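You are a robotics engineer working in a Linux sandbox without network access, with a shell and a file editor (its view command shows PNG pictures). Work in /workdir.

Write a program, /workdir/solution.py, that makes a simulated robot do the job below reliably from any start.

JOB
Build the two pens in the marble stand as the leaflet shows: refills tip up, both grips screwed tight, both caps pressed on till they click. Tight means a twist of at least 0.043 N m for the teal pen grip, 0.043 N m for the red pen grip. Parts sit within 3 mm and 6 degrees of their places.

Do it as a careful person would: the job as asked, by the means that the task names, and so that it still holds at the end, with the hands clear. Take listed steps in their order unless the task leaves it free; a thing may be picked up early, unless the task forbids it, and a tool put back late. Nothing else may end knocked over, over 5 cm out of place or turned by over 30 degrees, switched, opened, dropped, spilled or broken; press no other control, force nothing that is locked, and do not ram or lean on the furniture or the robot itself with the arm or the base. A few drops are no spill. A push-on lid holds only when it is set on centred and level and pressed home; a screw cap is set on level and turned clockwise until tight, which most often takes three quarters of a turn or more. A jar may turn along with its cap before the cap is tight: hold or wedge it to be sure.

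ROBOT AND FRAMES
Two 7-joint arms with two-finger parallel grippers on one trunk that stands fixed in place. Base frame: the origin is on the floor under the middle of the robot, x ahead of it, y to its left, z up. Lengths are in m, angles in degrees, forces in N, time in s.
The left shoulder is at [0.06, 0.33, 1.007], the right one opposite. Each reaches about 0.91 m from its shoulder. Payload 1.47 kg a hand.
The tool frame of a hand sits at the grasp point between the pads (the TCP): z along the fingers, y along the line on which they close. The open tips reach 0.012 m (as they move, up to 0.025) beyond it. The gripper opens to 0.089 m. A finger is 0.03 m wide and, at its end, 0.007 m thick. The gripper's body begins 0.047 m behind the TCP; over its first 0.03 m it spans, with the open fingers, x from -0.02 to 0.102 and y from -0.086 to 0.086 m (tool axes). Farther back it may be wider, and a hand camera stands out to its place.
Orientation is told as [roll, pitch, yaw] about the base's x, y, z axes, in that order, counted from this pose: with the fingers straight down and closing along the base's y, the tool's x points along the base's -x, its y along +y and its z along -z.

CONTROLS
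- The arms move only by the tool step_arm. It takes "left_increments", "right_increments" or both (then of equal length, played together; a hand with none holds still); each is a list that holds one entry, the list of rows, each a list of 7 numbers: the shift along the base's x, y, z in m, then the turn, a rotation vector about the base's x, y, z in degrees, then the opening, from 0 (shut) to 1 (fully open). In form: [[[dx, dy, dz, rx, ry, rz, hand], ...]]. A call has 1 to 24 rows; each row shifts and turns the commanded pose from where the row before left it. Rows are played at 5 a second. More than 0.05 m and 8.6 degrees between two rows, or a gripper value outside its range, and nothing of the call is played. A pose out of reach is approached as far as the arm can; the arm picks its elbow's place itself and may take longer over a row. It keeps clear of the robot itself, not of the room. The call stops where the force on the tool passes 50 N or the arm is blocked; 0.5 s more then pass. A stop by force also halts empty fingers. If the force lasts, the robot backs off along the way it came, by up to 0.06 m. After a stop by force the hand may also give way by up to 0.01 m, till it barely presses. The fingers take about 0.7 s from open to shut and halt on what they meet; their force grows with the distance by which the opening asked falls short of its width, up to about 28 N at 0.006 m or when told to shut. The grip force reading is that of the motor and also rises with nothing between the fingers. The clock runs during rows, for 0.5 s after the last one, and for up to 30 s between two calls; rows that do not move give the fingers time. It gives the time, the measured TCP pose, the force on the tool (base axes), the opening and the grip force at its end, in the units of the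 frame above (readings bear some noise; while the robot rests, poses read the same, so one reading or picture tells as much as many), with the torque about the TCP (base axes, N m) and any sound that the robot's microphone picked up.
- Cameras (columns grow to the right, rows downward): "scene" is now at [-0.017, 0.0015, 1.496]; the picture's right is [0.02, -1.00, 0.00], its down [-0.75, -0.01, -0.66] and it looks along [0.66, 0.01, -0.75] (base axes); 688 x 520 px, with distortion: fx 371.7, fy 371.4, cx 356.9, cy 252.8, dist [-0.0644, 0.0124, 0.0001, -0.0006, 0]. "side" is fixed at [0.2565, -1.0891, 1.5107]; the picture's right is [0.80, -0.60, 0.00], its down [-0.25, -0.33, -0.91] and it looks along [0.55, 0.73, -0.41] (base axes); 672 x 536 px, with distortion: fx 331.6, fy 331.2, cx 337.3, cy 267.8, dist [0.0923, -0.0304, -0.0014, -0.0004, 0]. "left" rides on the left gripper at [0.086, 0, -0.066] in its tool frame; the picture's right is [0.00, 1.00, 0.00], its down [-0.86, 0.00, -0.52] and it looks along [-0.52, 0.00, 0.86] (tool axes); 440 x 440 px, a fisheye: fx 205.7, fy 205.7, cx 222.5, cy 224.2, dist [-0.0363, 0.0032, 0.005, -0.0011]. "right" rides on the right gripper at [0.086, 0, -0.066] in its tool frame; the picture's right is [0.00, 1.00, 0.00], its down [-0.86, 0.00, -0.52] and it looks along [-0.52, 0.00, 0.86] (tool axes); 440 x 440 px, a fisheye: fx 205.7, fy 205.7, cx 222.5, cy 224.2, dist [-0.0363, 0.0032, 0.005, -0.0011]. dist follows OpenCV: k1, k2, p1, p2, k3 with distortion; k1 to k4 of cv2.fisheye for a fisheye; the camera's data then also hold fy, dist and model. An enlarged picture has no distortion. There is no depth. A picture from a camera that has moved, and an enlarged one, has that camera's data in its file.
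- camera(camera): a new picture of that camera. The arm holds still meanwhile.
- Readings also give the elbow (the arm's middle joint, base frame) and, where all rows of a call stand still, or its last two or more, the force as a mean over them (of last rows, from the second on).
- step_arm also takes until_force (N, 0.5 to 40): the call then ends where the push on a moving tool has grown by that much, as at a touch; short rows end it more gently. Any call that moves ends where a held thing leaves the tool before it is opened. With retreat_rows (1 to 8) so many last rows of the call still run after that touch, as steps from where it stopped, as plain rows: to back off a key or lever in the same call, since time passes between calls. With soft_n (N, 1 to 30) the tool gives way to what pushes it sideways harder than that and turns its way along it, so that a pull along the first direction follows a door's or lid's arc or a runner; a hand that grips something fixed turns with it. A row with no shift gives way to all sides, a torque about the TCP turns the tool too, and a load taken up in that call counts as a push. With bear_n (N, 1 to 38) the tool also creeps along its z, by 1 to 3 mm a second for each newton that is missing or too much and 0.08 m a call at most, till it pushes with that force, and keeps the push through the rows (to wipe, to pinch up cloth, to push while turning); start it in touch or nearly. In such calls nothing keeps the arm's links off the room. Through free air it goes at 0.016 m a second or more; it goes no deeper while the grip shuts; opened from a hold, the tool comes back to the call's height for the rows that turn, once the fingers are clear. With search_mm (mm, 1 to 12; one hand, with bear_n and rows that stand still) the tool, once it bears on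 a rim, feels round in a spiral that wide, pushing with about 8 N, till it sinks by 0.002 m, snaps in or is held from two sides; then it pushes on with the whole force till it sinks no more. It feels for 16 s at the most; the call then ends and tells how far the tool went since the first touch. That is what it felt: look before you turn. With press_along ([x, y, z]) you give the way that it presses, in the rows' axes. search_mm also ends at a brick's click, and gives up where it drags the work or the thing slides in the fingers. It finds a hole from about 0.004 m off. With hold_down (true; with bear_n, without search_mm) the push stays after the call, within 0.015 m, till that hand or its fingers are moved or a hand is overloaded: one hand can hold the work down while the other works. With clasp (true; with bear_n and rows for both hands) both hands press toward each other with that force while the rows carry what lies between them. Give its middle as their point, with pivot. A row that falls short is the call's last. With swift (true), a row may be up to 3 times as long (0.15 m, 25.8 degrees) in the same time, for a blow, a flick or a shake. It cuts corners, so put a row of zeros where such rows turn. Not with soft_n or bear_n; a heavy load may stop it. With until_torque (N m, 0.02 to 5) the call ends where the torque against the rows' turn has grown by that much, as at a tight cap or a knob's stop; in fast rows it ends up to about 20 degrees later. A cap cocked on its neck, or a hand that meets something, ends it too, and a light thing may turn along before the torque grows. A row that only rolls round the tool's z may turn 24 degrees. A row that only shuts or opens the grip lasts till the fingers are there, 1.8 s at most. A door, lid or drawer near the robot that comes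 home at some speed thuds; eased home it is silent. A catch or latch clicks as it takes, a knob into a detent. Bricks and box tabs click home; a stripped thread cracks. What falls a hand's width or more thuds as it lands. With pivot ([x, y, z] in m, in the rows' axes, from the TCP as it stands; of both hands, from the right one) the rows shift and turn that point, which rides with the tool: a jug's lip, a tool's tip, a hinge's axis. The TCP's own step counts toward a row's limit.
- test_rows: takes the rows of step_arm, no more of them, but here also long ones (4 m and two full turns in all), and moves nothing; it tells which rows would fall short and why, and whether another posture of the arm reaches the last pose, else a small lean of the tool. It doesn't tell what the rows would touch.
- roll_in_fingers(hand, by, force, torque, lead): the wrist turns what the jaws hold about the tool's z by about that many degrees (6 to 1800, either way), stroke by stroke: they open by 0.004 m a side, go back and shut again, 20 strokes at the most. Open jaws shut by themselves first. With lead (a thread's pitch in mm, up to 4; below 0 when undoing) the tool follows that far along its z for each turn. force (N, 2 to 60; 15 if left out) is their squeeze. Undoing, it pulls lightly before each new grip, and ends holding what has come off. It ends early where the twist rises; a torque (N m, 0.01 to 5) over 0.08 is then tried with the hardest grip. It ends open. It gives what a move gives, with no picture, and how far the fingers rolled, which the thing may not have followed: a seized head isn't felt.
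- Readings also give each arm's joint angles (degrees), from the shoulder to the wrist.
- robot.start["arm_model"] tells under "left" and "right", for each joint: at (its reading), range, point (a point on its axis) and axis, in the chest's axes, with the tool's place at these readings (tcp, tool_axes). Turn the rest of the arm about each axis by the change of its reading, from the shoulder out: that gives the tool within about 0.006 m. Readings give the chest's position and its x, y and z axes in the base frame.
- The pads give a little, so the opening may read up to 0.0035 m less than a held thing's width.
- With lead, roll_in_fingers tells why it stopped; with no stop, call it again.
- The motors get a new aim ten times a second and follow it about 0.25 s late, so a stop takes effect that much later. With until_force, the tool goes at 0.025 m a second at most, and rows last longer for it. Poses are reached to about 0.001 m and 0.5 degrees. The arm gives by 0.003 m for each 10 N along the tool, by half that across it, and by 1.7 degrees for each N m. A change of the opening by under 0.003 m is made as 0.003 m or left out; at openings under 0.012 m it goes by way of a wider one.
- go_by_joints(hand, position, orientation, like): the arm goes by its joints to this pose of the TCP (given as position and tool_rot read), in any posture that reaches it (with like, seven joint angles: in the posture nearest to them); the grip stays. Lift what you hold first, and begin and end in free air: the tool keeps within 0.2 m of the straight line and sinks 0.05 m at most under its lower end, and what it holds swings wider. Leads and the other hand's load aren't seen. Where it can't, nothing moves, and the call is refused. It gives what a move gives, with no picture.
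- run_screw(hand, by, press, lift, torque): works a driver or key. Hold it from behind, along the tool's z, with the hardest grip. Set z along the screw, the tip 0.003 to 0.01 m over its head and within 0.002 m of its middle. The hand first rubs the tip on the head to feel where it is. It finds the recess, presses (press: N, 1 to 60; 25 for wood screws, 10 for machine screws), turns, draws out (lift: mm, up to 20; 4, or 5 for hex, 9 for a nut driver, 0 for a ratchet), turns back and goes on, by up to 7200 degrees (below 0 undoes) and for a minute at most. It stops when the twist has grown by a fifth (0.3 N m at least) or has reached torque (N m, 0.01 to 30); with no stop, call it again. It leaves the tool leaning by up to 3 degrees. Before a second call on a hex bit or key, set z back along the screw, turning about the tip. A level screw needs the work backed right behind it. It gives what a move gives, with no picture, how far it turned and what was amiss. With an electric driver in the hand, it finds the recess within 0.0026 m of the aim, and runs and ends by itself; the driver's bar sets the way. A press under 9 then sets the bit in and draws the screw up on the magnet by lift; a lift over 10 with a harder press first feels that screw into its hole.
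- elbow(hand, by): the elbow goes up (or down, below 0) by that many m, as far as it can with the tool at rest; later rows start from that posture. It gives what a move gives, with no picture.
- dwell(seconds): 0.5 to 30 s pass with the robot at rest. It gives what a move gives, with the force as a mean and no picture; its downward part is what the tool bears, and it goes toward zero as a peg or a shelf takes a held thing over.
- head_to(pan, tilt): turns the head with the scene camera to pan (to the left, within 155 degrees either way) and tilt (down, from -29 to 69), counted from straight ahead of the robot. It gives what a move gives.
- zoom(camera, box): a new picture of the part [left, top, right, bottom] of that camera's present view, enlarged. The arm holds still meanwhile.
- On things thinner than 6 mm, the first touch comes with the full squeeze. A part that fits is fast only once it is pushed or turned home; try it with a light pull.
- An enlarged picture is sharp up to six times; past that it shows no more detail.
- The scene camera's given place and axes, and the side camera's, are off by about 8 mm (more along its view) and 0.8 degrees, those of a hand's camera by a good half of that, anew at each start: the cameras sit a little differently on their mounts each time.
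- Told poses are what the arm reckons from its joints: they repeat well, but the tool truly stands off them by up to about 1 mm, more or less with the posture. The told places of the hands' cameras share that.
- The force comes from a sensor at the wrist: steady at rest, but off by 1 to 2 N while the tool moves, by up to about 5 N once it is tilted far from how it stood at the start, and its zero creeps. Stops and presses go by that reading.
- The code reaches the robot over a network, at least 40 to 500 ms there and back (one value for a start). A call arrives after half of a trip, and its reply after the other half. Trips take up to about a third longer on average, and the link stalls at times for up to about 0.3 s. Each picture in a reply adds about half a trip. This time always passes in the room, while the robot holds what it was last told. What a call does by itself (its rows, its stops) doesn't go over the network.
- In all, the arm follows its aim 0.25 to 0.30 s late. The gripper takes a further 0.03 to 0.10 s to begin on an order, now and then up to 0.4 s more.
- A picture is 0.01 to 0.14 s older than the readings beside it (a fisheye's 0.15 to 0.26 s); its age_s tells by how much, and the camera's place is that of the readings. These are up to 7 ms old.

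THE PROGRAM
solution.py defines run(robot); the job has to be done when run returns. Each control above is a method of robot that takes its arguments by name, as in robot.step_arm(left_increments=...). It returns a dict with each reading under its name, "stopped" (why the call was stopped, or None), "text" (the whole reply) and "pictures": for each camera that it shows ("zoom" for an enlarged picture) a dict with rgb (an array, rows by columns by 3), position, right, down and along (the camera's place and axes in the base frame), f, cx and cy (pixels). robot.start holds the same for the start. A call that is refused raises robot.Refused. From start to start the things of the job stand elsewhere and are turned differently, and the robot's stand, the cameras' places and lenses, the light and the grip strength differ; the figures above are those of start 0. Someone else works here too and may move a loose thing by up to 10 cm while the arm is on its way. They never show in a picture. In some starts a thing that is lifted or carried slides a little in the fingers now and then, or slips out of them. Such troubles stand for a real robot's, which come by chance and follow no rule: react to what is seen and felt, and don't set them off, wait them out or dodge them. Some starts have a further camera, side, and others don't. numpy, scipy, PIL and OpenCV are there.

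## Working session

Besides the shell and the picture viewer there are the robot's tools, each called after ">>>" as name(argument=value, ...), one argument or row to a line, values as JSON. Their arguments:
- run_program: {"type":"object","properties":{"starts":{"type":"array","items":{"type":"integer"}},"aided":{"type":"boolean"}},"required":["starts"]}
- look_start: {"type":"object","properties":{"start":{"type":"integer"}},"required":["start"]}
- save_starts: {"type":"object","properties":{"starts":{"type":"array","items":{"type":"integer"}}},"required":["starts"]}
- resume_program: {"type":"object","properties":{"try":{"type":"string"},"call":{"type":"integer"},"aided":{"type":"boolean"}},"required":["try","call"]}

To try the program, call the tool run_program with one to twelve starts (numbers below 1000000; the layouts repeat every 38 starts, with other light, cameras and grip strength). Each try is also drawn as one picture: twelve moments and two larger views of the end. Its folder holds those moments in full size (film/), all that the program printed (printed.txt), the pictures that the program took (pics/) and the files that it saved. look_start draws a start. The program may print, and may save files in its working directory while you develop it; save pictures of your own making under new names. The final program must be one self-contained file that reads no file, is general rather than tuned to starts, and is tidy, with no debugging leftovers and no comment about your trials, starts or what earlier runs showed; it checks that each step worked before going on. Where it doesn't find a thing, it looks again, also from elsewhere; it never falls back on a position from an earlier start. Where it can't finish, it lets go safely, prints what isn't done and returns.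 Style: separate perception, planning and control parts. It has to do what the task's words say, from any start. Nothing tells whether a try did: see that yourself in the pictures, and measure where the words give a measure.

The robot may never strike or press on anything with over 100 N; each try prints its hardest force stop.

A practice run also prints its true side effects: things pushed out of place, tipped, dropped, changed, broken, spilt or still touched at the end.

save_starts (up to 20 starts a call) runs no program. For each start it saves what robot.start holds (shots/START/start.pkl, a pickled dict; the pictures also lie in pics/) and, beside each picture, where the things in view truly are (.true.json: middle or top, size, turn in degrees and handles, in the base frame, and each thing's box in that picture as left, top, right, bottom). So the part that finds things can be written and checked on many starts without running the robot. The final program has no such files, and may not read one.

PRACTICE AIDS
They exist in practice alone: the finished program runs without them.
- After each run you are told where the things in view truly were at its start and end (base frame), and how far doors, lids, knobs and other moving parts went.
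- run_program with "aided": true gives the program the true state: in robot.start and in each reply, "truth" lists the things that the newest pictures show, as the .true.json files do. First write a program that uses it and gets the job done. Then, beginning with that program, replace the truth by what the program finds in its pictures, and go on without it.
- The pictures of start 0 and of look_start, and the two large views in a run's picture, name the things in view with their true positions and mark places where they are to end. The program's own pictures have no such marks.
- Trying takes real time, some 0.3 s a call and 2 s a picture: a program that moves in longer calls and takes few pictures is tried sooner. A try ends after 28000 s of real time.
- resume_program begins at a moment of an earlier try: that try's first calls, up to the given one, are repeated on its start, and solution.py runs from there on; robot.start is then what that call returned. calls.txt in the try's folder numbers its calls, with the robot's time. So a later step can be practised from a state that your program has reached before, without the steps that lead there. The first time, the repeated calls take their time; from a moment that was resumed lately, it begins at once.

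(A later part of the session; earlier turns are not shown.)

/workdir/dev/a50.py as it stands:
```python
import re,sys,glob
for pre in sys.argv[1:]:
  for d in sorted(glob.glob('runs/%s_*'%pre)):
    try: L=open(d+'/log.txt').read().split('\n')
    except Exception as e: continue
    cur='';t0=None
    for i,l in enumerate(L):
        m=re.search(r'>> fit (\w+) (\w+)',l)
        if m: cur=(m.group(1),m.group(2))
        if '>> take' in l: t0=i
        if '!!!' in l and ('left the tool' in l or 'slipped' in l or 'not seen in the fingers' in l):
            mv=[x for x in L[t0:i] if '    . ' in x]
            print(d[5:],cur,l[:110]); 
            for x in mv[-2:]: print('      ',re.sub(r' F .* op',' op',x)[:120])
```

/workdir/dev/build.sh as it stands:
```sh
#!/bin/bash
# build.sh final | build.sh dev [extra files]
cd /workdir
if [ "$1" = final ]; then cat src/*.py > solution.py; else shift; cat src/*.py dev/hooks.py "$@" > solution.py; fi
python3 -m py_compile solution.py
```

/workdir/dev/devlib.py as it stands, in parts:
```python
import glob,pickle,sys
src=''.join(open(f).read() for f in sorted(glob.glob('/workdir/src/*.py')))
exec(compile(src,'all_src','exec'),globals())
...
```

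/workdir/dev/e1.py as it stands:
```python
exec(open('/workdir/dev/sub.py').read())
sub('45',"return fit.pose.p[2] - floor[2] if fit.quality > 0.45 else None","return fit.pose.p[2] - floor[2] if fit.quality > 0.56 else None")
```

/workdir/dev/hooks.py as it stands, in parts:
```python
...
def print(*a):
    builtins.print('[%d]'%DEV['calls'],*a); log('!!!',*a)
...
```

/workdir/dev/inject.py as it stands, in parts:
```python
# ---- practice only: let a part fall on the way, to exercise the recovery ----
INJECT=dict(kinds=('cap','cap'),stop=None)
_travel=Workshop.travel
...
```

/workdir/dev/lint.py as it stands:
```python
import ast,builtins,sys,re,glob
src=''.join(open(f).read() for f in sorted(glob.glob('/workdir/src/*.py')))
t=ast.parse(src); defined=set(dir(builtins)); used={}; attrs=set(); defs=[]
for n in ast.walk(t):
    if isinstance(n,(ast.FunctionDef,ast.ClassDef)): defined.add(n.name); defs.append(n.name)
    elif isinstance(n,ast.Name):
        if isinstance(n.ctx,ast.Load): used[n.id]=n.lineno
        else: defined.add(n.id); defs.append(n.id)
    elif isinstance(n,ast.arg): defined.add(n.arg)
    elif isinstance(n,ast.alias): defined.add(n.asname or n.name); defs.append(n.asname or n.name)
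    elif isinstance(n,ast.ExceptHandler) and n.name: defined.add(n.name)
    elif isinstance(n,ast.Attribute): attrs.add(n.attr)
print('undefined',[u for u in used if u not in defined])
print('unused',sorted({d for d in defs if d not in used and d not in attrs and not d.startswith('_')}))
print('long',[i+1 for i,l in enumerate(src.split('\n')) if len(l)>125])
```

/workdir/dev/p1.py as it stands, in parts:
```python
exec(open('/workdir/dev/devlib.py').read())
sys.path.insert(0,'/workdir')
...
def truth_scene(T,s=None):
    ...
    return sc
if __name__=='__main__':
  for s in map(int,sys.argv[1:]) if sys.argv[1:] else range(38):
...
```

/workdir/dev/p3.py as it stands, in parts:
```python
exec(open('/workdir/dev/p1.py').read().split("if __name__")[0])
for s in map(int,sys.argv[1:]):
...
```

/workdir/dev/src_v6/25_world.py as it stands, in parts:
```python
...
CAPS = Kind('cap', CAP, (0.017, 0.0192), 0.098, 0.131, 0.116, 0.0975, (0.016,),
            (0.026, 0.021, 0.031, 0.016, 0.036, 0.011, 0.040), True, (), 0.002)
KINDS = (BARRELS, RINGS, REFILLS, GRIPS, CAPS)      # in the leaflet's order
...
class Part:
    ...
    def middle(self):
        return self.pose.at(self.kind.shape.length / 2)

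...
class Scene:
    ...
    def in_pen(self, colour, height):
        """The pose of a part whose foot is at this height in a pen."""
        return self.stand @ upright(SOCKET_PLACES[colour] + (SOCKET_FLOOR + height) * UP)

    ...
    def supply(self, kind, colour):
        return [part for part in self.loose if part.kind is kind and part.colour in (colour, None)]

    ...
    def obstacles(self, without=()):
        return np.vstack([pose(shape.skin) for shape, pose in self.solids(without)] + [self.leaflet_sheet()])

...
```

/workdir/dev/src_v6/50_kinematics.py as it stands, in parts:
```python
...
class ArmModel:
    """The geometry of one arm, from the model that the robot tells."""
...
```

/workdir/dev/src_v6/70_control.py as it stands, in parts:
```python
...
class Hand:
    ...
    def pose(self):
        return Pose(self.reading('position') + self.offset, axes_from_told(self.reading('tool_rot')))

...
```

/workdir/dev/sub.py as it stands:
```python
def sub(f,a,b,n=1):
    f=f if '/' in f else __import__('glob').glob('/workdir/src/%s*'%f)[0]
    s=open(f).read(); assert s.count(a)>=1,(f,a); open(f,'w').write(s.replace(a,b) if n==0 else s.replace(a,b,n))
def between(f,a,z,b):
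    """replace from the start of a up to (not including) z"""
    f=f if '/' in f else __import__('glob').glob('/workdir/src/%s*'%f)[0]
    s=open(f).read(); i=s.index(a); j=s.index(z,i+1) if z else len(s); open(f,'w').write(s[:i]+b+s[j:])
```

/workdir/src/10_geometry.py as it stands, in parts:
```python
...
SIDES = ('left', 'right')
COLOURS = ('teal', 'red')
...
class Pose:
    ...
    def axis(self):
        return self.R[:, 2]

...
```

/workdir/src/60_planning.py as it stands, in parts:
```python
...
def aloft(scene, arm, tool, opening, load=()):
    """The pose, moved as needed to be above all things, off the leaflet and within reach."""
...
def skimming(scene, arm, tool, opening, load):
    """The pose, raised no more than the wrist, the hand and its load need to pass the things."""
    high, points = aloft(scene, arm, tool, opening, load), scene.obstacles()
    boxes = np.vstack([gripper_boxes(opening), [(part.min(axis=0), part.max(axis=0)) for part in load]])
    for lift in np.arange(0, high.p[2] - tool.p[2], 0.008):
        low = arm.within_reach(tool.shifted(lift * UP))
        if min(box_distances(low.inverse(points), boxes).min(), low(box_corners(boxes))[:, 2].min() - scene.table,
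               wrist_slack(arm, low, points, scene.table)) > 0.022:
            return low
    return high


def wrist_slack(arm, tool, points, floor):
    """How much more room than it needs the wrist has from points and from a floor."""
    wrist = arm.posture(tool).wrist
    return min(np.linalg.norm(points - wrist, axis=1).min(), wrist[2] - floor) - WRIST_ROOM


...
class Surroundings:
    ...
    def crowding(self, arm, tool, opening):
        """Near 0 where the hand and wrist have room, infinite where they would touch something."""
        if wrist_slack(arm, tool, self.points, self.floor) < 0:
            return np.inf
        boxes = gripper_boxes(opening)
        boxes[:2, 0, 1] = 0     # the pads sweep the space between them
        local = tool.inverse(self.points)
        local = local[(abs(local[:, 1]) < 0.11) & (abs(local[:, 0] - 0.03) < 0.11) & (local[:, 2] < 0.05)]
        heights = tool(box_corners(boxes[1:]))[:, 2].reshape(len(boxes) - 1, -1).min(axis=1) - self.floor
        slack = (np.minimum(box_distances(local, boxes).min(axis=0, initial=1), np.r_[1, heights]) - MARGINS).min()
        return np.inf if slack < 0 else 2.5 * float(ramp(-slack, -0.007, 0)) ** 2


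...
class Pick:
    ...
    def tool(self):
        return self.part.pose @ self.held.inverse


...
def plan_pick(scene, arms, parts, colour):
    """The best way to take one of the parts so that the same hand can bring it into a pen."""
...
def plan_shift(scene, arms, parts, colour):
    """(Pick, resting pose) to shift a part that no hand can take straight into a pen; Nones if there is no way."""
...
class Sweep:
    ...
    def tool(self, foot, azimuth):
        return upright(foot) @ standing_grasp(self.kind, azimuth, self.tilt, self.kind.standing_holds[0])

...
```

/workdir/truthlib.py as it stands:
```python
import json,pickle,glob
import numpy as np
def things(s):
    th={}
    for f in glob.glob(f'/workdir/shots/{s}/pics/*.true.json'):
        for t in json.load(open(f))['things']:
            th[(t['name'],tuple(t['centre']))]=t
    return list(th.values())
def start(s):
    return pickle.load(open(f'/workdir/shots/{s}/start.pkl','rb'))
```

```bash
cd /workdir; cat > /tmp/e.py <<'E'
exec(open('/workdir/dev/sub.py').read())
sub('60','''    high, points = aloft(scene, arm, tool, opening, load), scene.obstacles()
''','''    high, points, floor = aloft(scene, arm, tool, opening, load), scene.obstacles(), scene.table + 0.008
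''')
sub('60','''[:, 2].min() - scene.table,
               wrist_slack(arm, low, points, scene.table)) > 0.022:''','''[:, 2].min() - floor,
               wrist_slack(arm, low, points, floor)) > 0.022:''')
E
python3 /tmp/e.py; python3 dev/lint.py; python3 dev/p1.py 0 1 6 10 12 13 16 17 20 21 27 31 32 35 37 | cut -c1-230
sed -i "s/kinds=('cap','cap')/kinds=('ring','cap','cap')/" dev/inject.py; dev/build.sh dev dev/inject.py
```

```text
undefined []
unused ['run']
long []
 0 | l14 l14 | l14 r14 | r30 r22 | r22[l0:240] r22[l0:240] | r78[l0:240] l78[r0:240] 6s
 1 | l14 l14 | r14 l5 | r30 l14 | r22[l0:240] r22[l0:240] | l78[l0:240] r78[r0:240] 6s
 6 | l22 l30 | --- --- | r30 l30 | r30[l37:120] r22[r30:120] | r78[l30:100] r70[r37:120] 2s
10 | l14 l22 | l22 l14 | r22 r22 | r22[r0:240] r22[r0:240] | r78[r0:240] r78[r0:240] 4s
12 | l14 l14 | r14 r5 | r22 r22 | r22[l0:240] r14[l0:240] | l78[l0:240] r62[l0:240] 8s
13 | l14 l14 | l22 r45(3) | r30 r22 | r22[l0:240] r22[l0:240] | r70[l0:240] r78[r0:240] 4s
16 | l14 l14 | l14 r22 | r30 l14 | l14[l0:240] r22[l0:240] | l78[l0:240] l78[r0:240] 7s
17 | l22 l22 | r14 r14 | l22 r22 | r22[r0:240] r22[r0:240] | r78[r0:240] l78[r0:240] 6s
20 | --- --- | l30 r22 | --- --- | --- --- | r78[l30:120] r78[l37:100] 1s
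21 | --- --- | l22 r14 | --- --- | --- --- | r70[l22:140] r78[r15:140] 2s
27 | l14 l14 | l22 l22 | r30 r22 | r22[l0:240] r22[l0:240] | r78[l0:240] l78[r0:240] 8s
31 | r22 r22 | l22 --- | r22 r22 | r22[r22:140] r14[r0:240] | NONE[r15:120] r78[r0:240] 4s
32 | l14 l14 | l14 l14 | r22 r22 | r22[l0:240] r14[l0:240] | r78[l0:240] r78[l0:240] 8s
35 | l22 l22 | r22 l22 | r30 l22 | r30[l22:140] r22[r22:160] | shift(r w48 gap7.0 to [556. -75.])[l22:140] l78[r15:140] 7s
37 | l22 l30 | l30 r14 | r30 r22 | r22[r22:140] r22[r0:240] | shift(r w48 gap7.0 to [ 583. -122.])[r30:140] r78[r0:240] 8s
```

```bash
cd /workdir; diff <(cat dev/src_v6/*.py) <(cat src/*.py) | wc -l; head -c 300 dev/inject.py; cat > /tmp/t31.py <<'E'
import sys,glob
src=open('/workdir/dev/p1.py').read().split("if __name__")[0]
lib=open('/workdir/dev/devlib.py').read().replace('/workdir/src/',sys.argv[1])
exec(src.replace("exec(open('/workdir/dev/devlib.py').read())","exec(lib)"))
s=31; sc=truth_scene(things(s),s); st=start(s); arms=[ArmModel(st,x) for x in SIDES]
for p in list(sc.loose):
    if p.kind is not CAPS: sc.loose.remove(p)
for k in KINDS[:4]:
    for c in COLOURS: sc.pens[c].append(Part(k,c,sc.in_pen(c,k.seat)))
print([(p.colour,p.middle.round(3),p.pose.axis.round(2)) for p in sc.loose],sc.board.p,sc.board.yaw,sc.stand.p)
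sup=sc.supply(CAPS,'teal'); pk=plan_pick(sc,arms,sup,'teal'); sh=plan_shift(sc,arms,sup,'teal')
print(pk and pk.side, sh[0] and (sh[0].side,sh[0].width,sh[0].gap,sh[0].tool.p.round(3),sh[0].tool.axis.round(2)))
E
python3 /tmp/t31.py /workdir/dev/src_v6/; python3 /tmp/t31.py /workdir/src/; ls -d runs/* | awk -F'start' '$2%38==31'
```

```text
77

# ---- practice only: let a part fall on the way, to exercise the recovery ----
INJECT=dict(kinds=('ring','cap','cap'),stop=None)
_travel=Workshop.travel
def _travel2(self,hand,goal,opening=None):
    load=self.load
    if load and 'rng' not in DEV:
        DEV['rng']=np.random.default_rng(int(abs([('teal', array([ 0.717, -0.179,  0.748]), array([ 0.92, -0.39,  0.  ])), ('red', array([ 0.597, -0.231,  0.754]), array([0.76, 0.59, 0.26]))] [ 0.67 -0.25  0.74] 0.0 [ 0.72  -0.065  0.74 ]
None ('right', 0.048, 0.007, array([ 0.713, -0.189,  0.765]), array([ 0.,  0., -1.]))
[('teal', array([ 0.717, -0.179,  0.748]), array([ 0.92, -0.39,  0.  ])), ('red', array([ 0.597, -0.231,  0.754]), array([0.76, 0.59, 0.26]))] [ 0.67 -0.25  0.74] 0.0 [ 0.72  -0.065  0.74 ]
None None
runs/026_start107
runs/033_start259
runs/034_start297
```

```bash
cd /workdir; cat > /tmp/e.py <<'E'
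exec(open('/workdir/dev/sub.py').read())
sub('60','''        boxes[:2, 0, 1] = 0     # the pads sweep the space between them
''','''        boxes[:2, 0, 1] -= 0.010        # the pads need room as they close, too
''')
E
python3 /tmp/e.py; python3 /tmp/t31.py /workdir/src/ | tail -1; python3 dev/p1.py 1 10 31 35 37 | cut -c1-230; python3 dev/lint.py; dev/build.sh dev dev/inject.py
```

```text
None ('right', 0.048, 0.007, array([ 0.715, -0.185,  0.765]), array([ 0.,  0., -1.]))
 1 | l14 l14 | r14 l5 | r30 l14 | r22[l0:240] r22[l0:240] | l78[l0:240] r78[r0:240] 10s
10 | l14 l22 | l22 l14 | r22 r22 | r22[r0:240] r22[r0:240] | r78[r0:240] r78[r0:240] 6s
31 | r22 r22 | l22 --- | r22 r22 | r22[r22:140] r14[r0:240] | shift(r w48 gap7.0 to [556. -65.])[r15:120] r78[r0:240] 5s
35 | l22 l22 | r22 l22 | r30 l22 | r30[l22:140] r22[r22:160] | shift(r w48 gap7.0 to [556. -75.])[l22:140] l78[r15:140] 5s
37 | l22 l30 | l30 r14 | r30 r22 | r22[r22:140] r22[r0:240] | shift(r w48 gap7.0 to [ 583. -122.])[r30:140] r78[r0:240] 6s
undefined []
unused ['run']
long []
```

>>> run_program(
  starts=[304,305,308,310,313,316,320,327,335,337,339,341],
  aided=true,
)

```text
start 304: the program ran to its end; ended at 672 s after 321 calls; force stops 0; side effects: none; picture: runs/035_start304/film.png
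truly, at the start (base frame, m): teal pen barrel middle [0.647, 0.185, 0.794], turned -74.0 degrees; brass ring middle [0.533, -0.129, 0.744], turned 146.0 degrees; pen refill middle [0.579, 0.22, 0.809], turned -74.0 degrees; red pen barrel middle [0.632, 0.235, 0.794], turned -74.0 degrees; brass ring middle [0.572, -0.035, 0.744], turned -120.0 degrees; pen refill middle [0.594, 0.17, 0.809], turned -74.0 degrees; teal pen grip middle [0.527, 0.205, 0.78], turned -74.0 degrees; teal pen cap middle [0.568, 0.054, 0.748], turned -172.0 degrees; red pen grip middle [0.541, 0.155, 0.78], turned -74.0 degrees; red pen cap middle [0.548, -0.079, 0.748], turned -82.0 degrees; peg board middle [0.62, -0.2, 0.752], turned -90.0 degrees; marble pen stand middle [0.67, -0.015, 0.76], turned -90.0 degrees; barrel rack middle [0.587, 0.195, 0.754], turned -74.0 degrees
truly, at the end (base frame, m): teal pen barrel middle [0.67, 0.03, 0.796], turned -90.0 degrees; brass ring middle [0.67, 0.03, 0.84], turned 166.0 degrees; pen refill middle [0.579, 0.22, 0.809], turned -74.0 degrees; red pen barrel middle [0.67, -0.06, 0.796], turned -150.0 degrees; brass ring middle [0.615, -0.071, 0.744], turned 152.0 degrees; pen refill middle [0.594, 0.17, 0.809], turned -74.0 degrees; teal pen grip middle [0.527, 0.205, 0.78], turned -74.0 degrees; teal pen cap middle [0.568, 0.054, 0.748], turned -172.0 degrees; red pen grip middle [0.541, 0.155, 0.78], turned -74.0 degrees; red pen cap middle [0.548, -0.079, 0.748], turned -82.0 degrees; leaflet middle [0.546, 0.68, 0.873], turned 90.0 degrees
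[154] Trouble with getting the red pen's ring put in place: injected drop.
[179] Trouble with getting the red pen's ring put in place: no hand can get at the part.
[202] Trouble with getting the red pen's ring put in place: no hand can get at the part.
[225] Trouble with getting the red pen's ring put in place: no hand can get at the part.
[248] Trouble with getting the red pen's ring put in place: no hand can get at the part.
[273] Trouble with getting the red pen's ring put in place: no hand can get at the part.
[296] Trouble with getting the red pen's ring put in place: no hand can get at the part.
[320] Trouble with getting the red pen's ring put in place: no hand can get at the part.
[321] Not done: the red pen's ring put in place.
[321] Not done: the teal pen's refill put in place.
[321] Not done: the red pen's refill put in place.
[321] Not done: the teal pen's grip put in place.
[321] Not done: the teal pen's grip screwed tight.
[321] Not done: the red pen's grip put in place.
[321] Not done: the red pen's grip screwed tight.
[321] Not done: the teal pen's cap put in place.
[321] Not done: the teal pen's cap turned to the front.
[321] Not done: the teal pen's cap pressed on.
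[321] Not done: the red pen's cap put in place.
[321] Not done: the red pen's cap turned to the front.
[321] Not done: the red pen's cap pressed on.
clock 671.4 calls 321

start 305: the program ran to its end; ended at 1641 s after 755 calls; force stops 0; side effects: none; picture: runs/035_start305/film.png
truly, at the start (base frame, m): teal pen barrel middle [0.661, 0.224, 0.794], turned -79.0 degrees; brass ring middle [0.612, 0.029, 0.744], turned 177.0 degrees; pen refill middle [0.597, 0.264, 0.809], turned -79.0 degrees; red pen barrel middle [0.651, 0.275, 0.794], turned -79.0 degrees; brass ring middle [0.531, 0.035, 0.744], turned 31.0 degrees; pen refill middle [0.607, 0.213, 0.809], turned -79.0 degrees; teal pen grip middle [0.543, 0.253, 0.78], turned -79.0 degrees; teal pen cap middle [0.555, -0.043, 0.748], turned -65.0 degrees; red pen grip middle [0.553, 0.202, 0.78], turned -79.0 degrees; red pen cap middle [0.699, -0.096, 0.756], turned 19.0 degrees; barrel rack middle [0.602, 0.239, 0.754], turned -79.0 degrees; peg board middle [0.687, -0.156, 0.752], turned -90.0 degrees; marble pen stand middle [0.72, 0.035, 0.76], turned -90.0 degrees; diamond border block middle [0.76, 0.46, 0.752], turned 89.0 degrees
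truly, at the end (base frame, m): teal pen barrel middle [0.719, 0.078, 0.796], turned -91.0 degrees; brass ring middle [0.718, 0.079, 0.84], turned 175.0 degrees; pen refill middle [0.716, -0.012, 0.816], turned -106.0 degrees; red pen barrel middle [0.716, -0.011, 0.796], turned -91.0 degrees; brass ring middle [0.716, -0.012, 0.84], turned 57.0 degrees; pen refill middle [0.718, 0.078, 0.816], turned -97.0 degrees; teal pen grip middle [0.719, 0.078, 0.856], turned -91.0 degrees; teal pen cap middle [0.718, 0.078, 0.87], turned -91.0 degrees; red pen grip middle [0.716, -0.011, 0.856], turned -100.0 degrees; red pen cap middle [0.715, -0.011, 0.87], turned -90.0 degrees
[161] Trouble with getting the red pen's ring put in place: injected drop.
[448] Trouble with getting the teal pen's cap put in place: the cap is not where it was.
[489] Trouble with getting the teal pen's cap put in place: injected drop.
[600] Trouble with getting the red pen's cap put in place: injected drop.
[629] Trouble with getting the red pen's cap put in place: the cap is not where it was.
[655] Trouble with getting the red pen's cap put in place: the cap is not where it was.
clock 1640.5 calls 755

start 308: the program ran to its end; ended at 1394 s after 750 calls; force stops 0; side effects: none; picture: runs/035_start308/film.png
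truly, at the start (base frame, m): teal pen barrel middle [0.748, 0.111, 0.794], turned -75.0 degrees; brass ring middle [0.6, -0.294, 0.744], turned -113.0 degrees; pen refill middle [0.681, 0.147, 0.809], turned -75.0 degrees; red pen barrel middle [0.734, 0.161, 0.794], turned -75.0 degrees; brass ring middle [0.642, -0.155, 0.744], turned 52.0 degrees; pen refill middle [0.695, 0.097, 0.809], turned -75.0 degrees; teal pen grip middle [0.628, 0.132, 0.78], turned -75.0 degrees; teal pen cap middle [0.583, -0.108, 0.748], turned 39.0 degrees; red pen grip middle [0.642, 0.082, 0.78], turned -75.0 degrees; red pen cap middle [0.678, -0.012, 0.748], turned 146.0 degrees; leaflet middle [0.646, 0.63, 0.873], turned 90.0 degrees; barrel rack middle [0.688, 0.122, 0.754], turned -75.0 degrees; diamond border block middle [0.81, 0.36, 0.752], turned 89.0 degrees; peg board middle [0.72, -0.25, 0.752], turned -90.0 degrees; marble pen stand middle [0.77, -0.065, 0.76], turned -90.0 degrees; letter w block middle [0.879, 0.362, 0.752], turned 87.0 degrees
truly, at the end (base frame, m): teal pen barrel middle [0.77, -0.021, 0.796], turned -91.0 degrees; brass ring middle [0.768, -0.111, 0.84], turned -134.0 degrees; pen refill middle [0.769, -0.021, 0.816], turned -79.0 degrees; red pen barrel middle [0.769, -0.111, 0.796], turned -31.0 degrees; brass ring middle [0.77, -0.021, 0.84], turned -121.0 degrees; pen refill middle [0.769, -0.111, 0.816], turned -95.0 degrees; teal pen grip middle [0.77, -0.021, 0.856], turned -91.0 degrees; teal pen cap middle [0.769, -0.021, 0.87], turned -89.0 degrees; red pen grip middle [0.769, -0.111, 0.856], turned -97.0 degrees; red pen cap middle [0.768, -0.111, 0.87], turned -89.0 degrees
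[144] Trouble with getting the teal pen's ring put in place: injected drop.
[499] Trouble with getting the teal pen's cap put in place: injected drop.
[613] Trouble with getting the red pen's cap put in place: the cap is not where it was.
[649] Trouble with getting the red pen's cap put in place: step_arm was refused: row 1 steps farther than a row can; nothing moved.
clock 1393.8 calls 750

start 310: the program ran to its end; ended at 1029 s after 649 calls; force stops 0; side effects: none; picture: runs/035_start310/film.png
truly, at the start (base frame, m): teal pen barrel middle [0.738, 0.169, 0.794], turned -89.0 degrees; brass ring middle [0.803, 0.105, 0.744], turned 151.0 degrees; pen refill middle [0.683, 0.221, 0.809], turned -89.0 degrees; red pen barrel middle [0.738, 0.221, 0.794], turned -89.0 degrees; brass ring middle [0.747, -0.144, 0.744], turned 62.0 degrees; pen refill middle [0.683, 0.169, 0.809], turned -89.0 degrees; teal pen grip middle [0.628, 0.22, 0.78], turned -89.0 degrees; teal pen cap middle [0.61, -0.216, 0.748], turned 144.0 degrees; red pen grip middle [0.628, 0.168, 0.78], turned -89.0 degrees; red pen cap middle [0.634, -0.108, 0.761], turned 71.0 degrees; barrel rack middle [0.683, 0.195, 0.754], turned -89.0 degrees; peg board middle [0.635, -0.081, 0.752], turned -88.0 degrees
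truly, at the end (base frame, m): teal pen barrel middle [0.77, 0.03, 0.796], turned -90.0 degrees; brass ring middle [0.721, 0.035, 0.75], turned -100.0 degrees; pen refill middle [0.683, 0.221, 0.809], turned -89.0 degrees; red pen barrel middle [0.77, -0.06, 0.796], turned -90.0 degrees; brass ring middle [0.77, 0.029, 0.84], turned 34.0 degrees; pen refill middle [0.683, 0.169, 0.809], turned -89.0 degrees; teal pen grip middle [0.628, 0.22, 0.78], turned -89.0 degrees; teal pen cap middle [0.61, -0.216, 0.748], turned 144.0 degrees; red pen grip middle [0.628, 0.168, 0.78], turned -89.0 degrees; red pen cap middle [0.634, -0.108, 0.761], turned 71.0 degrees
[133] Trouble with getting the teal pen's ring put in place: the right hand did not arrive: stopped in row 9 (right hand): the held thing left the tool; the commanded pose is now the measured one.
[196] Trouble with getting the red pen's ring put in place: injected drop.
[230] Trouble with getting the red pen's ring put in place: no hand can get at the part.
[298] Trouble with getting the red pen's ring put in place: no hand can get at the part.
[403] Trouble with getting the red pen's ring put in place: no hand can get at the part.
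[435] Trouble with getting the red pen's ring put in place: no hand can get at the part.
[503] Trouble with getting the red pen's ring put in place: no hand can get at the part.
[615] Trouble with getting the red pen's ring put in place: no hand can get at the part.
[648] Trouble with getting the red pen's ring put in place: no hand can get at the part.
[649] Not done: the red pen's ring put in place.
[649] Not done: the teal pen's refill put in place.
[649] Not done: the red pen's refill put in place.
[649] Not done: the teal pen's grip put in place.
[649] Not done: the teal pen's grip screwed tight.
[649] Not done: the red pen's grip put in place.
[649] Not done: the red pen's grip screwed tight.
[649] Not done: the teal pen's cap put in place.
[649] Not done: the teal pen's cap turned to the front.
[649] Not done: the teal pen's cap pressed on.
[649] Not done: the red pen's cap put in place.
[649] Not done: the red pen's cap turned to the front.
[649] Not done: the red pen's cap pressed on.
clock 1029.1 calls 649

start 313: the program ran to its end; ended at 1464 s after 785 calls; force stops 0; side effects: none; picture: runs/035_start313/film.png
truly, at the start (base frame, m): teal pen barrel middle [0.686, 0.082, 0.794], turned -91.0 degrees; brass ring middle [0.711, -0.289, 0.744], turned -172.0 degrees; pen refill middle [0.632, 0.135, 0.809], turned -91.0 degrees; red pen barrel middle [0.687, 0.134, 0.794], turned -91.0 degrees; brass ring middle [0.638, -0.081, 0.744], turned 84.0 degrees; pen refill middle [0.631, 0.083, 0.809], turned -91.0 degrees; teal pen grip middle [0.577, 0.136, 0.78], turned -91.0 degrees; teal pen cap middle [0.596, -0.288, 0.76], turned 87.0 degrees; red pen grip middle [0.576, 0.084, 0.78], turned -91.0 degrees; red pen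 cap middle [0.564, -0.215, 0.748], turned -2.0 degrees; barrel rack middle [0.632, 0.109, 0.754], turned -91.0 degrees
truly, at the end (base frame, m): teal pen barrel middle [0.72, -0.07, 0.796], turned -91.0 degrees; brass ring middle [0.72, -0.07, 0.84], turned -152.0 degrees; pen refill middle [0.719, -0.16, 0.816], turned -78.0 degrees; red pen barrel middle [0.72, -0.16, 0.796], turned -90.0 degrees; brass ring middle [0.72, -0.16, 0.84], turned 92.0 degrees; pen refill middle [0.72, -0.07, 0.816], turned -107.0 degrees; teal pen grip middle [0.72, -0.07, 0.856], turned -122.0 degrees; teal pen cap middle [0.719, -0.07, 0.87], turned -93.0 degrees; red pen grip middle [0.72, -0.16, 0.856], turned -110.0 degrees; red pen cap middle [0.719, -0.16, 0.87], turned -89.0 degrees; leaflet middle [0.596, 0.58, 0.873], turned 90.0 degrees
[139] Trouble with getting the teal pen's ring put in place: injected drop.
[194] Trouble with getting the red pen's ring put in place: the ring is not where it was.
[288] Trouble with getting the red pen's refill put in place: the right hand did not arrive: stopped in row 12 (right hand): the held thing left the tool; the commanded pose is now the measured one.
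[324] Trouble with getting the red pen's refill put in place: the fingers did not close on the refill.
[554] Trouble with getting the teal pen's cap put in place: injected drop.
[582] Trouble with getting the teal pen's cap put in place: the cap is not where it was.
[678] Trouble with getting the red pen's cap put in place: injected drop.
clock 1463.5 calls 785

start 316: the program ran to its end; ended at 1218 s after 644 calls; force stops 0; side effects: none; picture: runs/035_start316/film.png
truly, at the start (base frame, m): teal pen barrel middle [0.552, 0.181, 0.794], turned -96.0 degrees; pen refill middle [0.503, 0.239, 0.809], turned -96.0 degrees; red pen barrel middle [0.558, 0.233, 0.794], turned -96.0 degrees; brass ring middle [0.416, 0.007, 0.744], turned -46.0 degrees; pen refill middle [0.497, 0.187, 0.809], turned -96.0 degrees; teal pen grip middle [0.448, 0.245, 0.78], turned -96.0 degrees; teal pen cap middle [0.532, 0.09, 0.748], turned -57.0 degrees; red pen grip middle [0.443, 0.193, 0.78], turned -96.0 degrees; red pen cap middle [0.534, -0.205, 0.76], turned 62.0 degrees; peg board middle [0.577, -0.172, 0.752], turned -90.0 degrees; marble pen stand middle [0.62, 0.035, 0.76], turned -90.0 degrees; barrel rack middle [0.5, 0.213, 0.754], turned -96.0 degrees; leaflet middle [0.793, 0.002, 0.873], turned -92.0 degrees
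truly, at the end (base frame, m): teal pen barrel middle [0.62, 0.08, 0.796], turned -90.0 degrees; brass ring middle [0.62, -0.01, 0.84], turned 119.0 degrees; pen refill middle [0.62, 0.08, 0.816], turned -110.0 degrees; red pen barrel middle [0.62, -0.01, 0.796], turned -150.0 degrees; brass ring middle [0.62, 0.079, 0.84], turned -107.0 degrees; pen refill middle [0.62, -0.01, 0.816], turned -122.0 degrees; teal pen grip middle [0.62, 0.08, 0.856], turned -110.0 degrees; teal pen cap middle [0.619, 0.08, 0.87], turned -90.0 degrees; red pen grip middle [0.62, -0.01, 0.856], turned -119.0 degrees; red pen cap middle [0.619, -0.01, 0.87], turned -91.0 degrees; leaflet middle [0.496, 0.73, 0.873], turned 90.0 degrees
[163] Trouble with getting the red pen's ring put in place: injected drop.
[433] Trouble with getting the teal pen's cap put in place: injected drop.
[545] Trouble with getting the red pen's cap put in place: injected drop.
clock 1217.5 calls 644

start 320: the program ran to its end; ended at 1349 s after 729 calls; force stops 0; side effects: pen teal cap on the floor; picture: runs/035_start320/film.png
truly, at the start (base frame, m): teal pen barrel middle [0.655, 0.2, 0.794], turned -120.0 degrees; brass ring middle [0.66, -0.144, 0.756], turned -117.0 degrees; pen refill middle [0.634, 0.273, 0.809], turned -120.0 degrees; red pen barrel middle [0.681, 0.245, 0.794], turned -120.0 degrees; brass ring middle [0.516, -0.088, 0.744], turned -68.0 degrees; pen refill middle [0.607, 0.228, 0.809], turned -120.0 degrees; teal pen grip middle [0.586, 0.3, 0.78], turned -120.0 degrees; teal pen cap middle [0.533, 0.143, 0.748], turned 86.0 degrees; red pen grip middle [0.56, 0.255, 0.78], turned -120.0 degrees; red pen cap middle [0.528, 0.07, 0.748],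 turned -54.0 degrees; marble pen stand middle [0.67, 0.035, 0.76], turned -90.0 degrees; peg board middle [0.65, -0.132, 0.752], turned -104.0 degrees; barrel rack middle [0.62, 0.25, 0.754], turned -120.0 degrees
truly, at the end (base frame, m): teal pen barrel middle [0.67, 0.08, 0.796], turned -92.0 degrees; brass ring middle [0.67, -0.01, 0.84], turned 131.0 degrees; pen refill middle [0.671, -0.01, 0.816], turned -136.0 degrees; red pen barrel middle [0.67, -0.01, 0.796], turned -91.0 degrees; brass ring middle [0.67, 0.08, 0.84], turned -41.0 degrees; pen refill middle [0.67, 0.08, 0.816], turned -132.0 degrees; teal pen grip middle [0.67, 0.08, 0.856], turned -112.0 degrees; teal pen cap middle [-0.437, -0.346, 0.008], turned 135.0 degrees; red pen grip middle [0.67, -0.01, 0.856], turned -154.0 degrees; red pen cap middle [0.528, 0.07, 0.748], turned -54.0 degrees; leaflet middle [0.546, 0.73, 0.873], turned 90.0 degrees
[161] Trouble with getting the red pen's ring put in place: injected drop.
[425] Trouble with getting the teal pen's cap put in place: injected drop.
[471] Trouble with getting the teal pen's cap put in place: the part was not found.
[513] Trouble with getting the teal pen's cap put in place: the part was not found.
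[556] Trouble with getting the teal pen's cap put in place: the part was not found.
[599] Trouble with getting the teal pen's cap put in place: the part was not found.
[641] Trouble with getting the teal pen's cap put in place: the part was not found.
[685] Trouble with getting the teal pen's cap put in place: the part was not found.
[728] Trouble with getting the teal pen's cap put in place: the part was not found.
[729] Not done: the teal pen's cap put in place.
[729] Not done: the teal pen's cap turned to the front.
[729] Not done: the teal pen's cap pressed on.
[729] Not done: the red pen's cap put in place.
[729] Not done: the red pen's cap turned to the front.
[729] Not done: the red pen's cap pressed on.
clock 1348.9 calls 729

start 327: the program ran to its end; ended at 1461 s after 812 calls; force stops 0; side effects: none; picture: runs/035_start327/film.png
truly, at the start (base frame, m): teal pen barrel middle [0.639, 0.148, 0.794], turned -86.0 degrees; brass ring middle [0.621, -0.067, 0.744], turned -22.0 degrees; pen refill middle [0.581, 0.197, 0.809], turned -86.0 degrees; red pen barrel middle [0.636, 0.2, 0.794], turned -86.0 degrees; brass ring middle [0.516, -0.154, 0.744], turned -38.0 degrees; pen refill middle [0.584, 0.145, 0.809], turned -86.0 degrees; teal pen grip middle [0.526, 0.193, 0.78], turned -86.0 degrees; teal pen cap middle [0.558, -0.017, 0.748], turned -2.0 degrees; red pen grip middle [0.53, 0.142, 0.78], turned -86.0 degrees; red pen cap middle [0.747, -0.198, 0.748], turned 5.0 degrees; peg board middle [0.67, -0.2, 0.752], turned -90.0 degrees; marble pen stand middle [0.72, -0.015, 0.76], turned -90.0 degrees; barrel rack middle [0.583, 0.171, 0.754], turned -86.0 degrees
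truly, at the end (base frame, m): teal pen barrel middle [0.72, 0.03, 0.796], turned -90.0 degrees; brass ring middle [0.72, 0.03, 0.84], turned -12.0 degrees; pen refill middle [0.72, 0.03, 0.816], turned -108.0 degrees; red pen barrel middle [0.72, -0.06, 0.796], turned -151.0 degrees; brass ring middle [0.719, -0.06, 0.84], turned -38.0 degrees; pen refill middle [0.72, -0.061, 0.816], turned -110.0 degrees; teal pen grip middle [0.72, 0.03, 0.856], turned -111.0 degrees; teal pen cap middle [0.719, 0.03, 0.87], turned -91.0 degrees; red pen grip middle [0.72, -0.06, 0.856], turned -91.0 degrees; red pen cap middle [0.747, -0.054, 0.804], turned 144.0 degrees; leaflet middle [0.596, 0.68, 0.873], turned 90.0 degrees
[160] Trouble with getting the red pen's ring put in place: injected drop.
[231] Trouble with getting the red pen's ring put in place: the hand cannot bring it to the pen.
[537] Trouble with getting the teal pen's cap put in place: injected drop.
[658] Trouble with getting the red pen's cap put in place: injected drop.
[683] Trouble with getting the red pen's cap put in place: no hand can get at the part.
[704] Trouble with getting the red pen's cap put in place: no hand can get at the part.
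[724] Trouble with getting the red pen's cap put in place: no hand can get at the part.
[745] Trouble with getting the red pen's cap put in place: no hand can get at the part.
[767] Trouble with getting the red pen's cap put in place: no hand can get at the part.
[788] Trouble with getting the red pen's cap put in place: no hand can get at the part.
[811] Trouble with getting the red pen's cap put in place: no hand can get at the part.
[812] Not done: the red pen's cap put in place.
[812] Not done: the red pen's cap turned to the front.
[812] Not done: the red pen's cap pressed on.
clock 1460.8 calls 812

start 335: the program ran to its end; ended at 1765 s after 1131 calls; force stops 0; side effects: none; picture: runs/035_start335/film.png
truly, at the start (base frame, m): teal pen barrel middle [0.669, 0.115, 0.794], turned -78.0 degrees; brass ring middle [0.551, -0.158, 0.744], turned 174.0 degrees; pen refill middle [0.604, 0.154, 0.809], turned -78.0 degrees; red pen barrel middle [0.658, 0.166, 0.794], turned -78.0 degrees; pen refill middle [0.615, 0.103, 0.809], turned -78.0 degrees; teal pen grip middle [0.55, 0.142, 0.78], turned -78.0 degrees; teal pen cap middle [0.717, -0.179, 0.748], turned 67.0 degrees; red pen grip middle [0.561, 0.091, 0.78], turned -78.0 degrees; red pen cap middle [0.597, -0.231, 0.754], turned 128.0 degrees; barrel rack middle [0.61, 0.128, 0.754], turned -78.0 degrees; peg board middle [0.67, -0.25, 0.752], turned -90.0 degrees; marble pen stand middle [0.72, -0.065, 0.76], turned -90.0 degrees
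truly, at the end (base frame, m): teal pen barrel middle [0.72, -0.02, 0.796], turned -90.0 degrees; brass ring middle [0.721, -0.02, 0.84], turned -156.0 degrees; pen refill middle [0.604, 0.154, 0.809], turned -78.0 degrees; red pen barrel middle [0.72, -0.11, 0.796], turned -90.0 degrees; brass ring middle [0.726, -0.16, 0.749], turned -122.0 degrees; pen refill middle [0.615, 0.103, 0.809], turned -78.0 degrees; teal pen grip middle [0.55, 0.142, 0.78], turned -78.0 degrees; teal pen cap middle [0.719, -0.176, 0.748], turned 67.0 degrees; red pen grip middle [0.561, 0.091, 0.78], turned -78.0 degrees; red pen cap middle [0.597, -0.231, 0.754], turned 128.0 degrees; leaflet middle [0.596, 0.63, 0.873], turned 90.0 degrees
[130] Trouble with getting the teal pen's ring put in place: injected drop.
[252] Trouble with getting the red pen's ring put in place: the ring is not where it was.
[378] Trouble with getting the red pen's ring put in place: the part was not found.
[498] Trouble with getting the red pen's ring put in place: the part was not found.
[622] Trouble with getting the red pen's ring put in place: the part was not found.
[757] Trouble with getting the red pen's ring put in place: the part was not found.
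[881] Trouble with getting the red pen's ring put in place: the part was not found.
[1014] Trouble with getting the red pen's ring put in place: the part was not found.
[1130] Trouble with getting the red pen's ring put in place: the part was not found.
[1131] Not done: the red pen's ring put in place.
[1131] Not done: the teal pen's refill put in place.
[1131] Not done: the red pen's refill put in place.
[1131] Not done: the teal pen's grip put in place.
[1131] Not done: the teal pen's grip screwed tight.
[1131] Not done: the red pen's grip put in place.
[1131] Not done: the red pen's grip screwed tight.
[1131] Not done: the teal pen's cap put in place.
[1131] Not done: the teal pen's cap turned to the front.
[1131] Not done: the teal pen's cap pressed on.
[1131] Not done: the red pen's cap put in place.
[1131] Not done: the red pen's cap turned to the front.
[1131] Not done: the red pen's cap pressed on.
clock 1764.7 calls 1131

start 337: the program ran to its end; ended at 634 s after 352 calls; force stops 0; side effects: none; picture: runs/035_start337/film.png
truly, at the start (base frame, m): teal pen barrel middle [0.721, 0.188, 0.794], turned -87.0 degrees; brass ring middle [0.606, 0.054, 0.744], turned -1.0 degrees; pen refill middle [0.664, 0.238, 0.809], turned -87.0 degrees; red pen barrel middle [0.719, 0.24, 0.794], turned -87.0 degrees; brass ring middle [0.577, -0.144, 0.744], turned -150.0 degrees; pen refill middle [0.667, 0.186, 0.809], turned -87.0 degrees; teal pen grip middle [0.609, 0.235, 0.78], turned -87.0 degrees; teal pen cap middle [0.63, -0.032, 0.748], turned -134.0 degrees; red pen grip middle [0.612, 0.183, 0.78], turned -87.0 degrees; red pen cap middle [0.581, -0.104, 0.748], turned 3.0 degrees; peg board middle [0.67, -0.15, 0.752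], turned -90.0 degrees; barrel rack middle [0.665, 0.212, 0.754], turned -87.0 degrees; marble pen stand middle [0.72, 0.035, 0.76], turned -90.0 degrees
truly, at the end (base frame, m): teal pen barrel middle [0.72, 0.08, 0.796], turned -90.0 degrees; brass ring middle [0.661, 0.076, 0.744], turned -35.0 degrees; pen refill middle [0.664, 0.238, 0.809], turned -87.0 degrees; red pen barrel middle [0.72, -0.01, 0.796], turned -90.0 degrees; brass ring middle [0.72, 0.079, 0.84], turned -69.0 degrees; pen refill middle [0.666, 0.186, 0.809], turned -87.0 degrees; teal pen grip middle [0.609, 0.235, 0.78], turned -87.0 degrees; teal pen cap middle [0.63, -0.032, 0.748], turned -134.0 degrees; red pen grip middle [0.612, 0.183, 0.78], turned -87.0 degrees; red pen cap middle [0.581, -0.104, 0.748], turned 3.0 degrees
[130] Trouble with getting the teal pen's ring put in place: injected drop.
[178] Trouble with getting the red pen's ring put in place: no hand can get at the part.
[205] Trouble with getting the red pen's ring put in place: no hand can get at the part.
[229] Trouble with getting the red pen's ring put in place: no hand can get at the part.
[254] Trouble with getting the red pen's ring put in place: no hand can get at the part.
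[278] Trouble with getting the red pen's ring put in place: no hand can get at the part.
[302] Trouble with getting the red pen's ring put in place: no hand can get at the part.
[326] Trouble with getting the red pen's ring put in place: no hand can get at the part.
[351] Trouble with getting the red pen's ring put in place: no hand can get at the part.
[352] Not done: the red pen's ring put in place.
[352] Not done: the teal pen's refill put in place.
[352] Not done: the red pen's refill put in place.
[352] Not done: the teal pen's grip put in place.
[352] Not done: the teal pen's grip screwed tight.
[352] Not done: the red pen's grip put in place.
[352] Not done: the red pen's grip screwed tight.
[352] Not done: the teal pen's cap put in place.
[352] Not done: the teal pen's cap turned to the front.
[352] Not done: the teal pen's cap pressed on.
[352] Not done: the red pen's cap put in place.
[352] Not done: the red pen's cap turned to the front.
[352] Not done: the red pen's cap pressed on.
clock 634.3 calls 352

start 339: the program ran to its end; ended at 1499 s after 741 calls; force stops 0; side effects: none; picture: runs/035_start339/film.png
truly, at the start (base frame, m): teal pen barrel middle [0.726, 0.177, 0.794], turned -97.0 degrees; brass ring middle [0.595, 0.122, 0.744], turned 139.0 degrees; pen refill middle [0.677, 0.235, 0.809], turned -97.0 degrees; red pen barrel middle [0.732, 0.229, 0.794], turned -97.0 degrees; brass ring middle [0.532, -0.149, 0.744], turned -72.0 degrees; pen refill middle [0.671, 0.183, 0.809], turned -97.0 degrees; teal pen grip middle [0.623, 0.242, 0.78], turned -97.0 degrees; teal pen cap middle [0.744, -0.183, 0.748], turned -176.0 degrees; red pen grip middle [0.616, 0.19, 0.78], turned -97.0 degrees; red pen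 cap middle [0.551, 0.011, 0.748], turned -73.0 degrees; peg board middle [0.67, -0.2, 0.752], turned -90.0 degrees; marble pen stand middle [0.72, -0.015, 0.76], turned -90.0 degrees; barrel rack middle [0.674, 0.209, 0.754], turned -97.0 degrees
truly, at the end (base frame, m): teal pen barrel middle [0.72, 0.03, 0.796], turned -90.0 degrees; brass ring middle [0.719, -0.06, 0.84], turned 57.0 degrees; pen refill middle [0.72, -0.06, 0.816], turned -120.0 degrees; red pen barrel middle [0.72, -0.06, 0.796], turned -150.0 degrees; brass ring middle [0.72, 0.03, 0.84], turned -49.0 degrees; pen refill middle [0.719, 0.03, 0.816], turned -106.0 degrees; teal pen grip middle [0.72, 0.03, 0.856], turned -111.0 degrees; teal pen cap middle [0.719, 0.03, 0.87], turned -91.0 degrees; red pen grip middle [0.72, -0.06, 0.856], turned -121.0 degrees; red pen cap middle [0.719, -0.06, 0.87], turned -90.0 degrees; leaflet middle [0.596, 0.68, 0.873], turned 90.0 degrees
[139] Trouble with getting the teal pen's ring put in place: injected drop.
[207] Trouble with getting the red pen's ring put in place: the right hand did not arrive: stopped in row 5 (right hand): the held thing left the tool; the commanded pose is now the measured one.
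[528] Trouble with getting the teal pen's cap put in place: injected drop.
[642] Trouble with getting the red pen's cap put in place: injected drop.
clock 1498.4 calls 741

start 341: the program ran to its end; ended at 728 s after 401 calls; force stops 0; side effects: none; picture: runs/035_start341/film.png
truly, at the start (base frame, m): teal pen barrel middle [0.669, 0.094, 0.794], turned -109.0 degrees; brass ring middle [0.565, -0.295, 0.744], turned 46.0 degrees; pen refill middle [0.634, 0.161, 0.809], turned -109.0 degrees; red pen barrel middle [0.686, 0.143, 0.794], turned -109.0 degrees; brass ring middle [0.517, -0.142, 0.744], turned 165.0 degrees; pen refill middle [0.617, 0.112, 0.809], turned -109.0 degrees; teal pen grip middle [0.582, 0.179, 0.78], turned -109.0 degrees; teal pen cap middle [0.748, -0.297, 0.748], turned 99.0 degrees; red pen grip middle [0.565, 0.13, 0.78], turned -109.0 degrees; red pen cap middle [0.518, -0.047, 0.748], turned 64.0 degrees; marble pen stand middle [0.72, -0.065, 0.76], turned -90.0 degrees; peg board middle [0.696, -0.232, 0.752], turned -99.0 degrees; barrel rack middle [0.625, 0.136, 0.754], turned -109.0 degrees
truly, at the end (base frame, m): teal pen barrel middle [0.72, -0.02, 0.796], turned -90.0 degrees; brass ring middle [0.721, -0.02, 0.84], turned 66.0 degrees; pen refill middle [0.634, 0.161, 0.809], turned -109.0 degrees; red pen barrel middle [0.72, -0.11, 0.796], turned -150.0 degrees; brass ring middle [0.663, -0.129, 0.75], turned -138.0 degrees; pen refill middle [0.617, 0.112, 0.809], turned -109.0 degrees; teal pen grip middle [0.582, 0.179, 0.78], turned -109.0 degrees; teal pen cap middle [0.748, -0.297, 0.748], turned 99.0 degrees; red pen grip middle [0.565, 0.13, 0.78], turned -109.0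 degrees; red pen cap middle [0.518, -0.047, 0.748], turned 64.0 degrees; leaflet middle [0.596, 0.63, 0.873], turned 90.0 degrees
[160] Trouble with getting the red pen's ring put in place: injected drop.
[192] Trouble with getting the red pen's ring put in place: no hand can get at the part.
[239] Trouble with getting the red pen's ring put in place: no hand can get at the part.
[272] Trouble with getting the red pen's ring put in place: no hand can get at the part.
[307] Trouble with getting the red pen's ring put in place: no hand can get at the part.
[338] Trouble with getting the red pen's ring put in place: no hand can get at the part.
[369] Trouble with getting the red pen's ring put in place: no hand can get at the part.
[400] Trouble with getting the red pen's ring put in place: no hand can get at the part.
[401] Not done: the red pen's ring put in place.
[401] Not done: the teal pen's refill put in place.
[401] Not done: the red pen's refill put in place.
[401] Not done: the teal pen's grip put in place.
[401] Not done: the teal pen's grip screwed tight.
[401] Not done: the red pen's grip put in place.
[401] Not done: the red pen's grip screwed tight.
[401] Not done: the teal pen's cap put in place.
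[401] Not done: the teal pen's cap turned to the front.
[401] Not done: the teal pen's cap pressed on.
[401] Not done: the red pen's cap put in place.
[401] Not done: the red pen's cap turned to the front.
[401] Not done: the red pen's cap pressed on.
clock 727.8 calls 401
```

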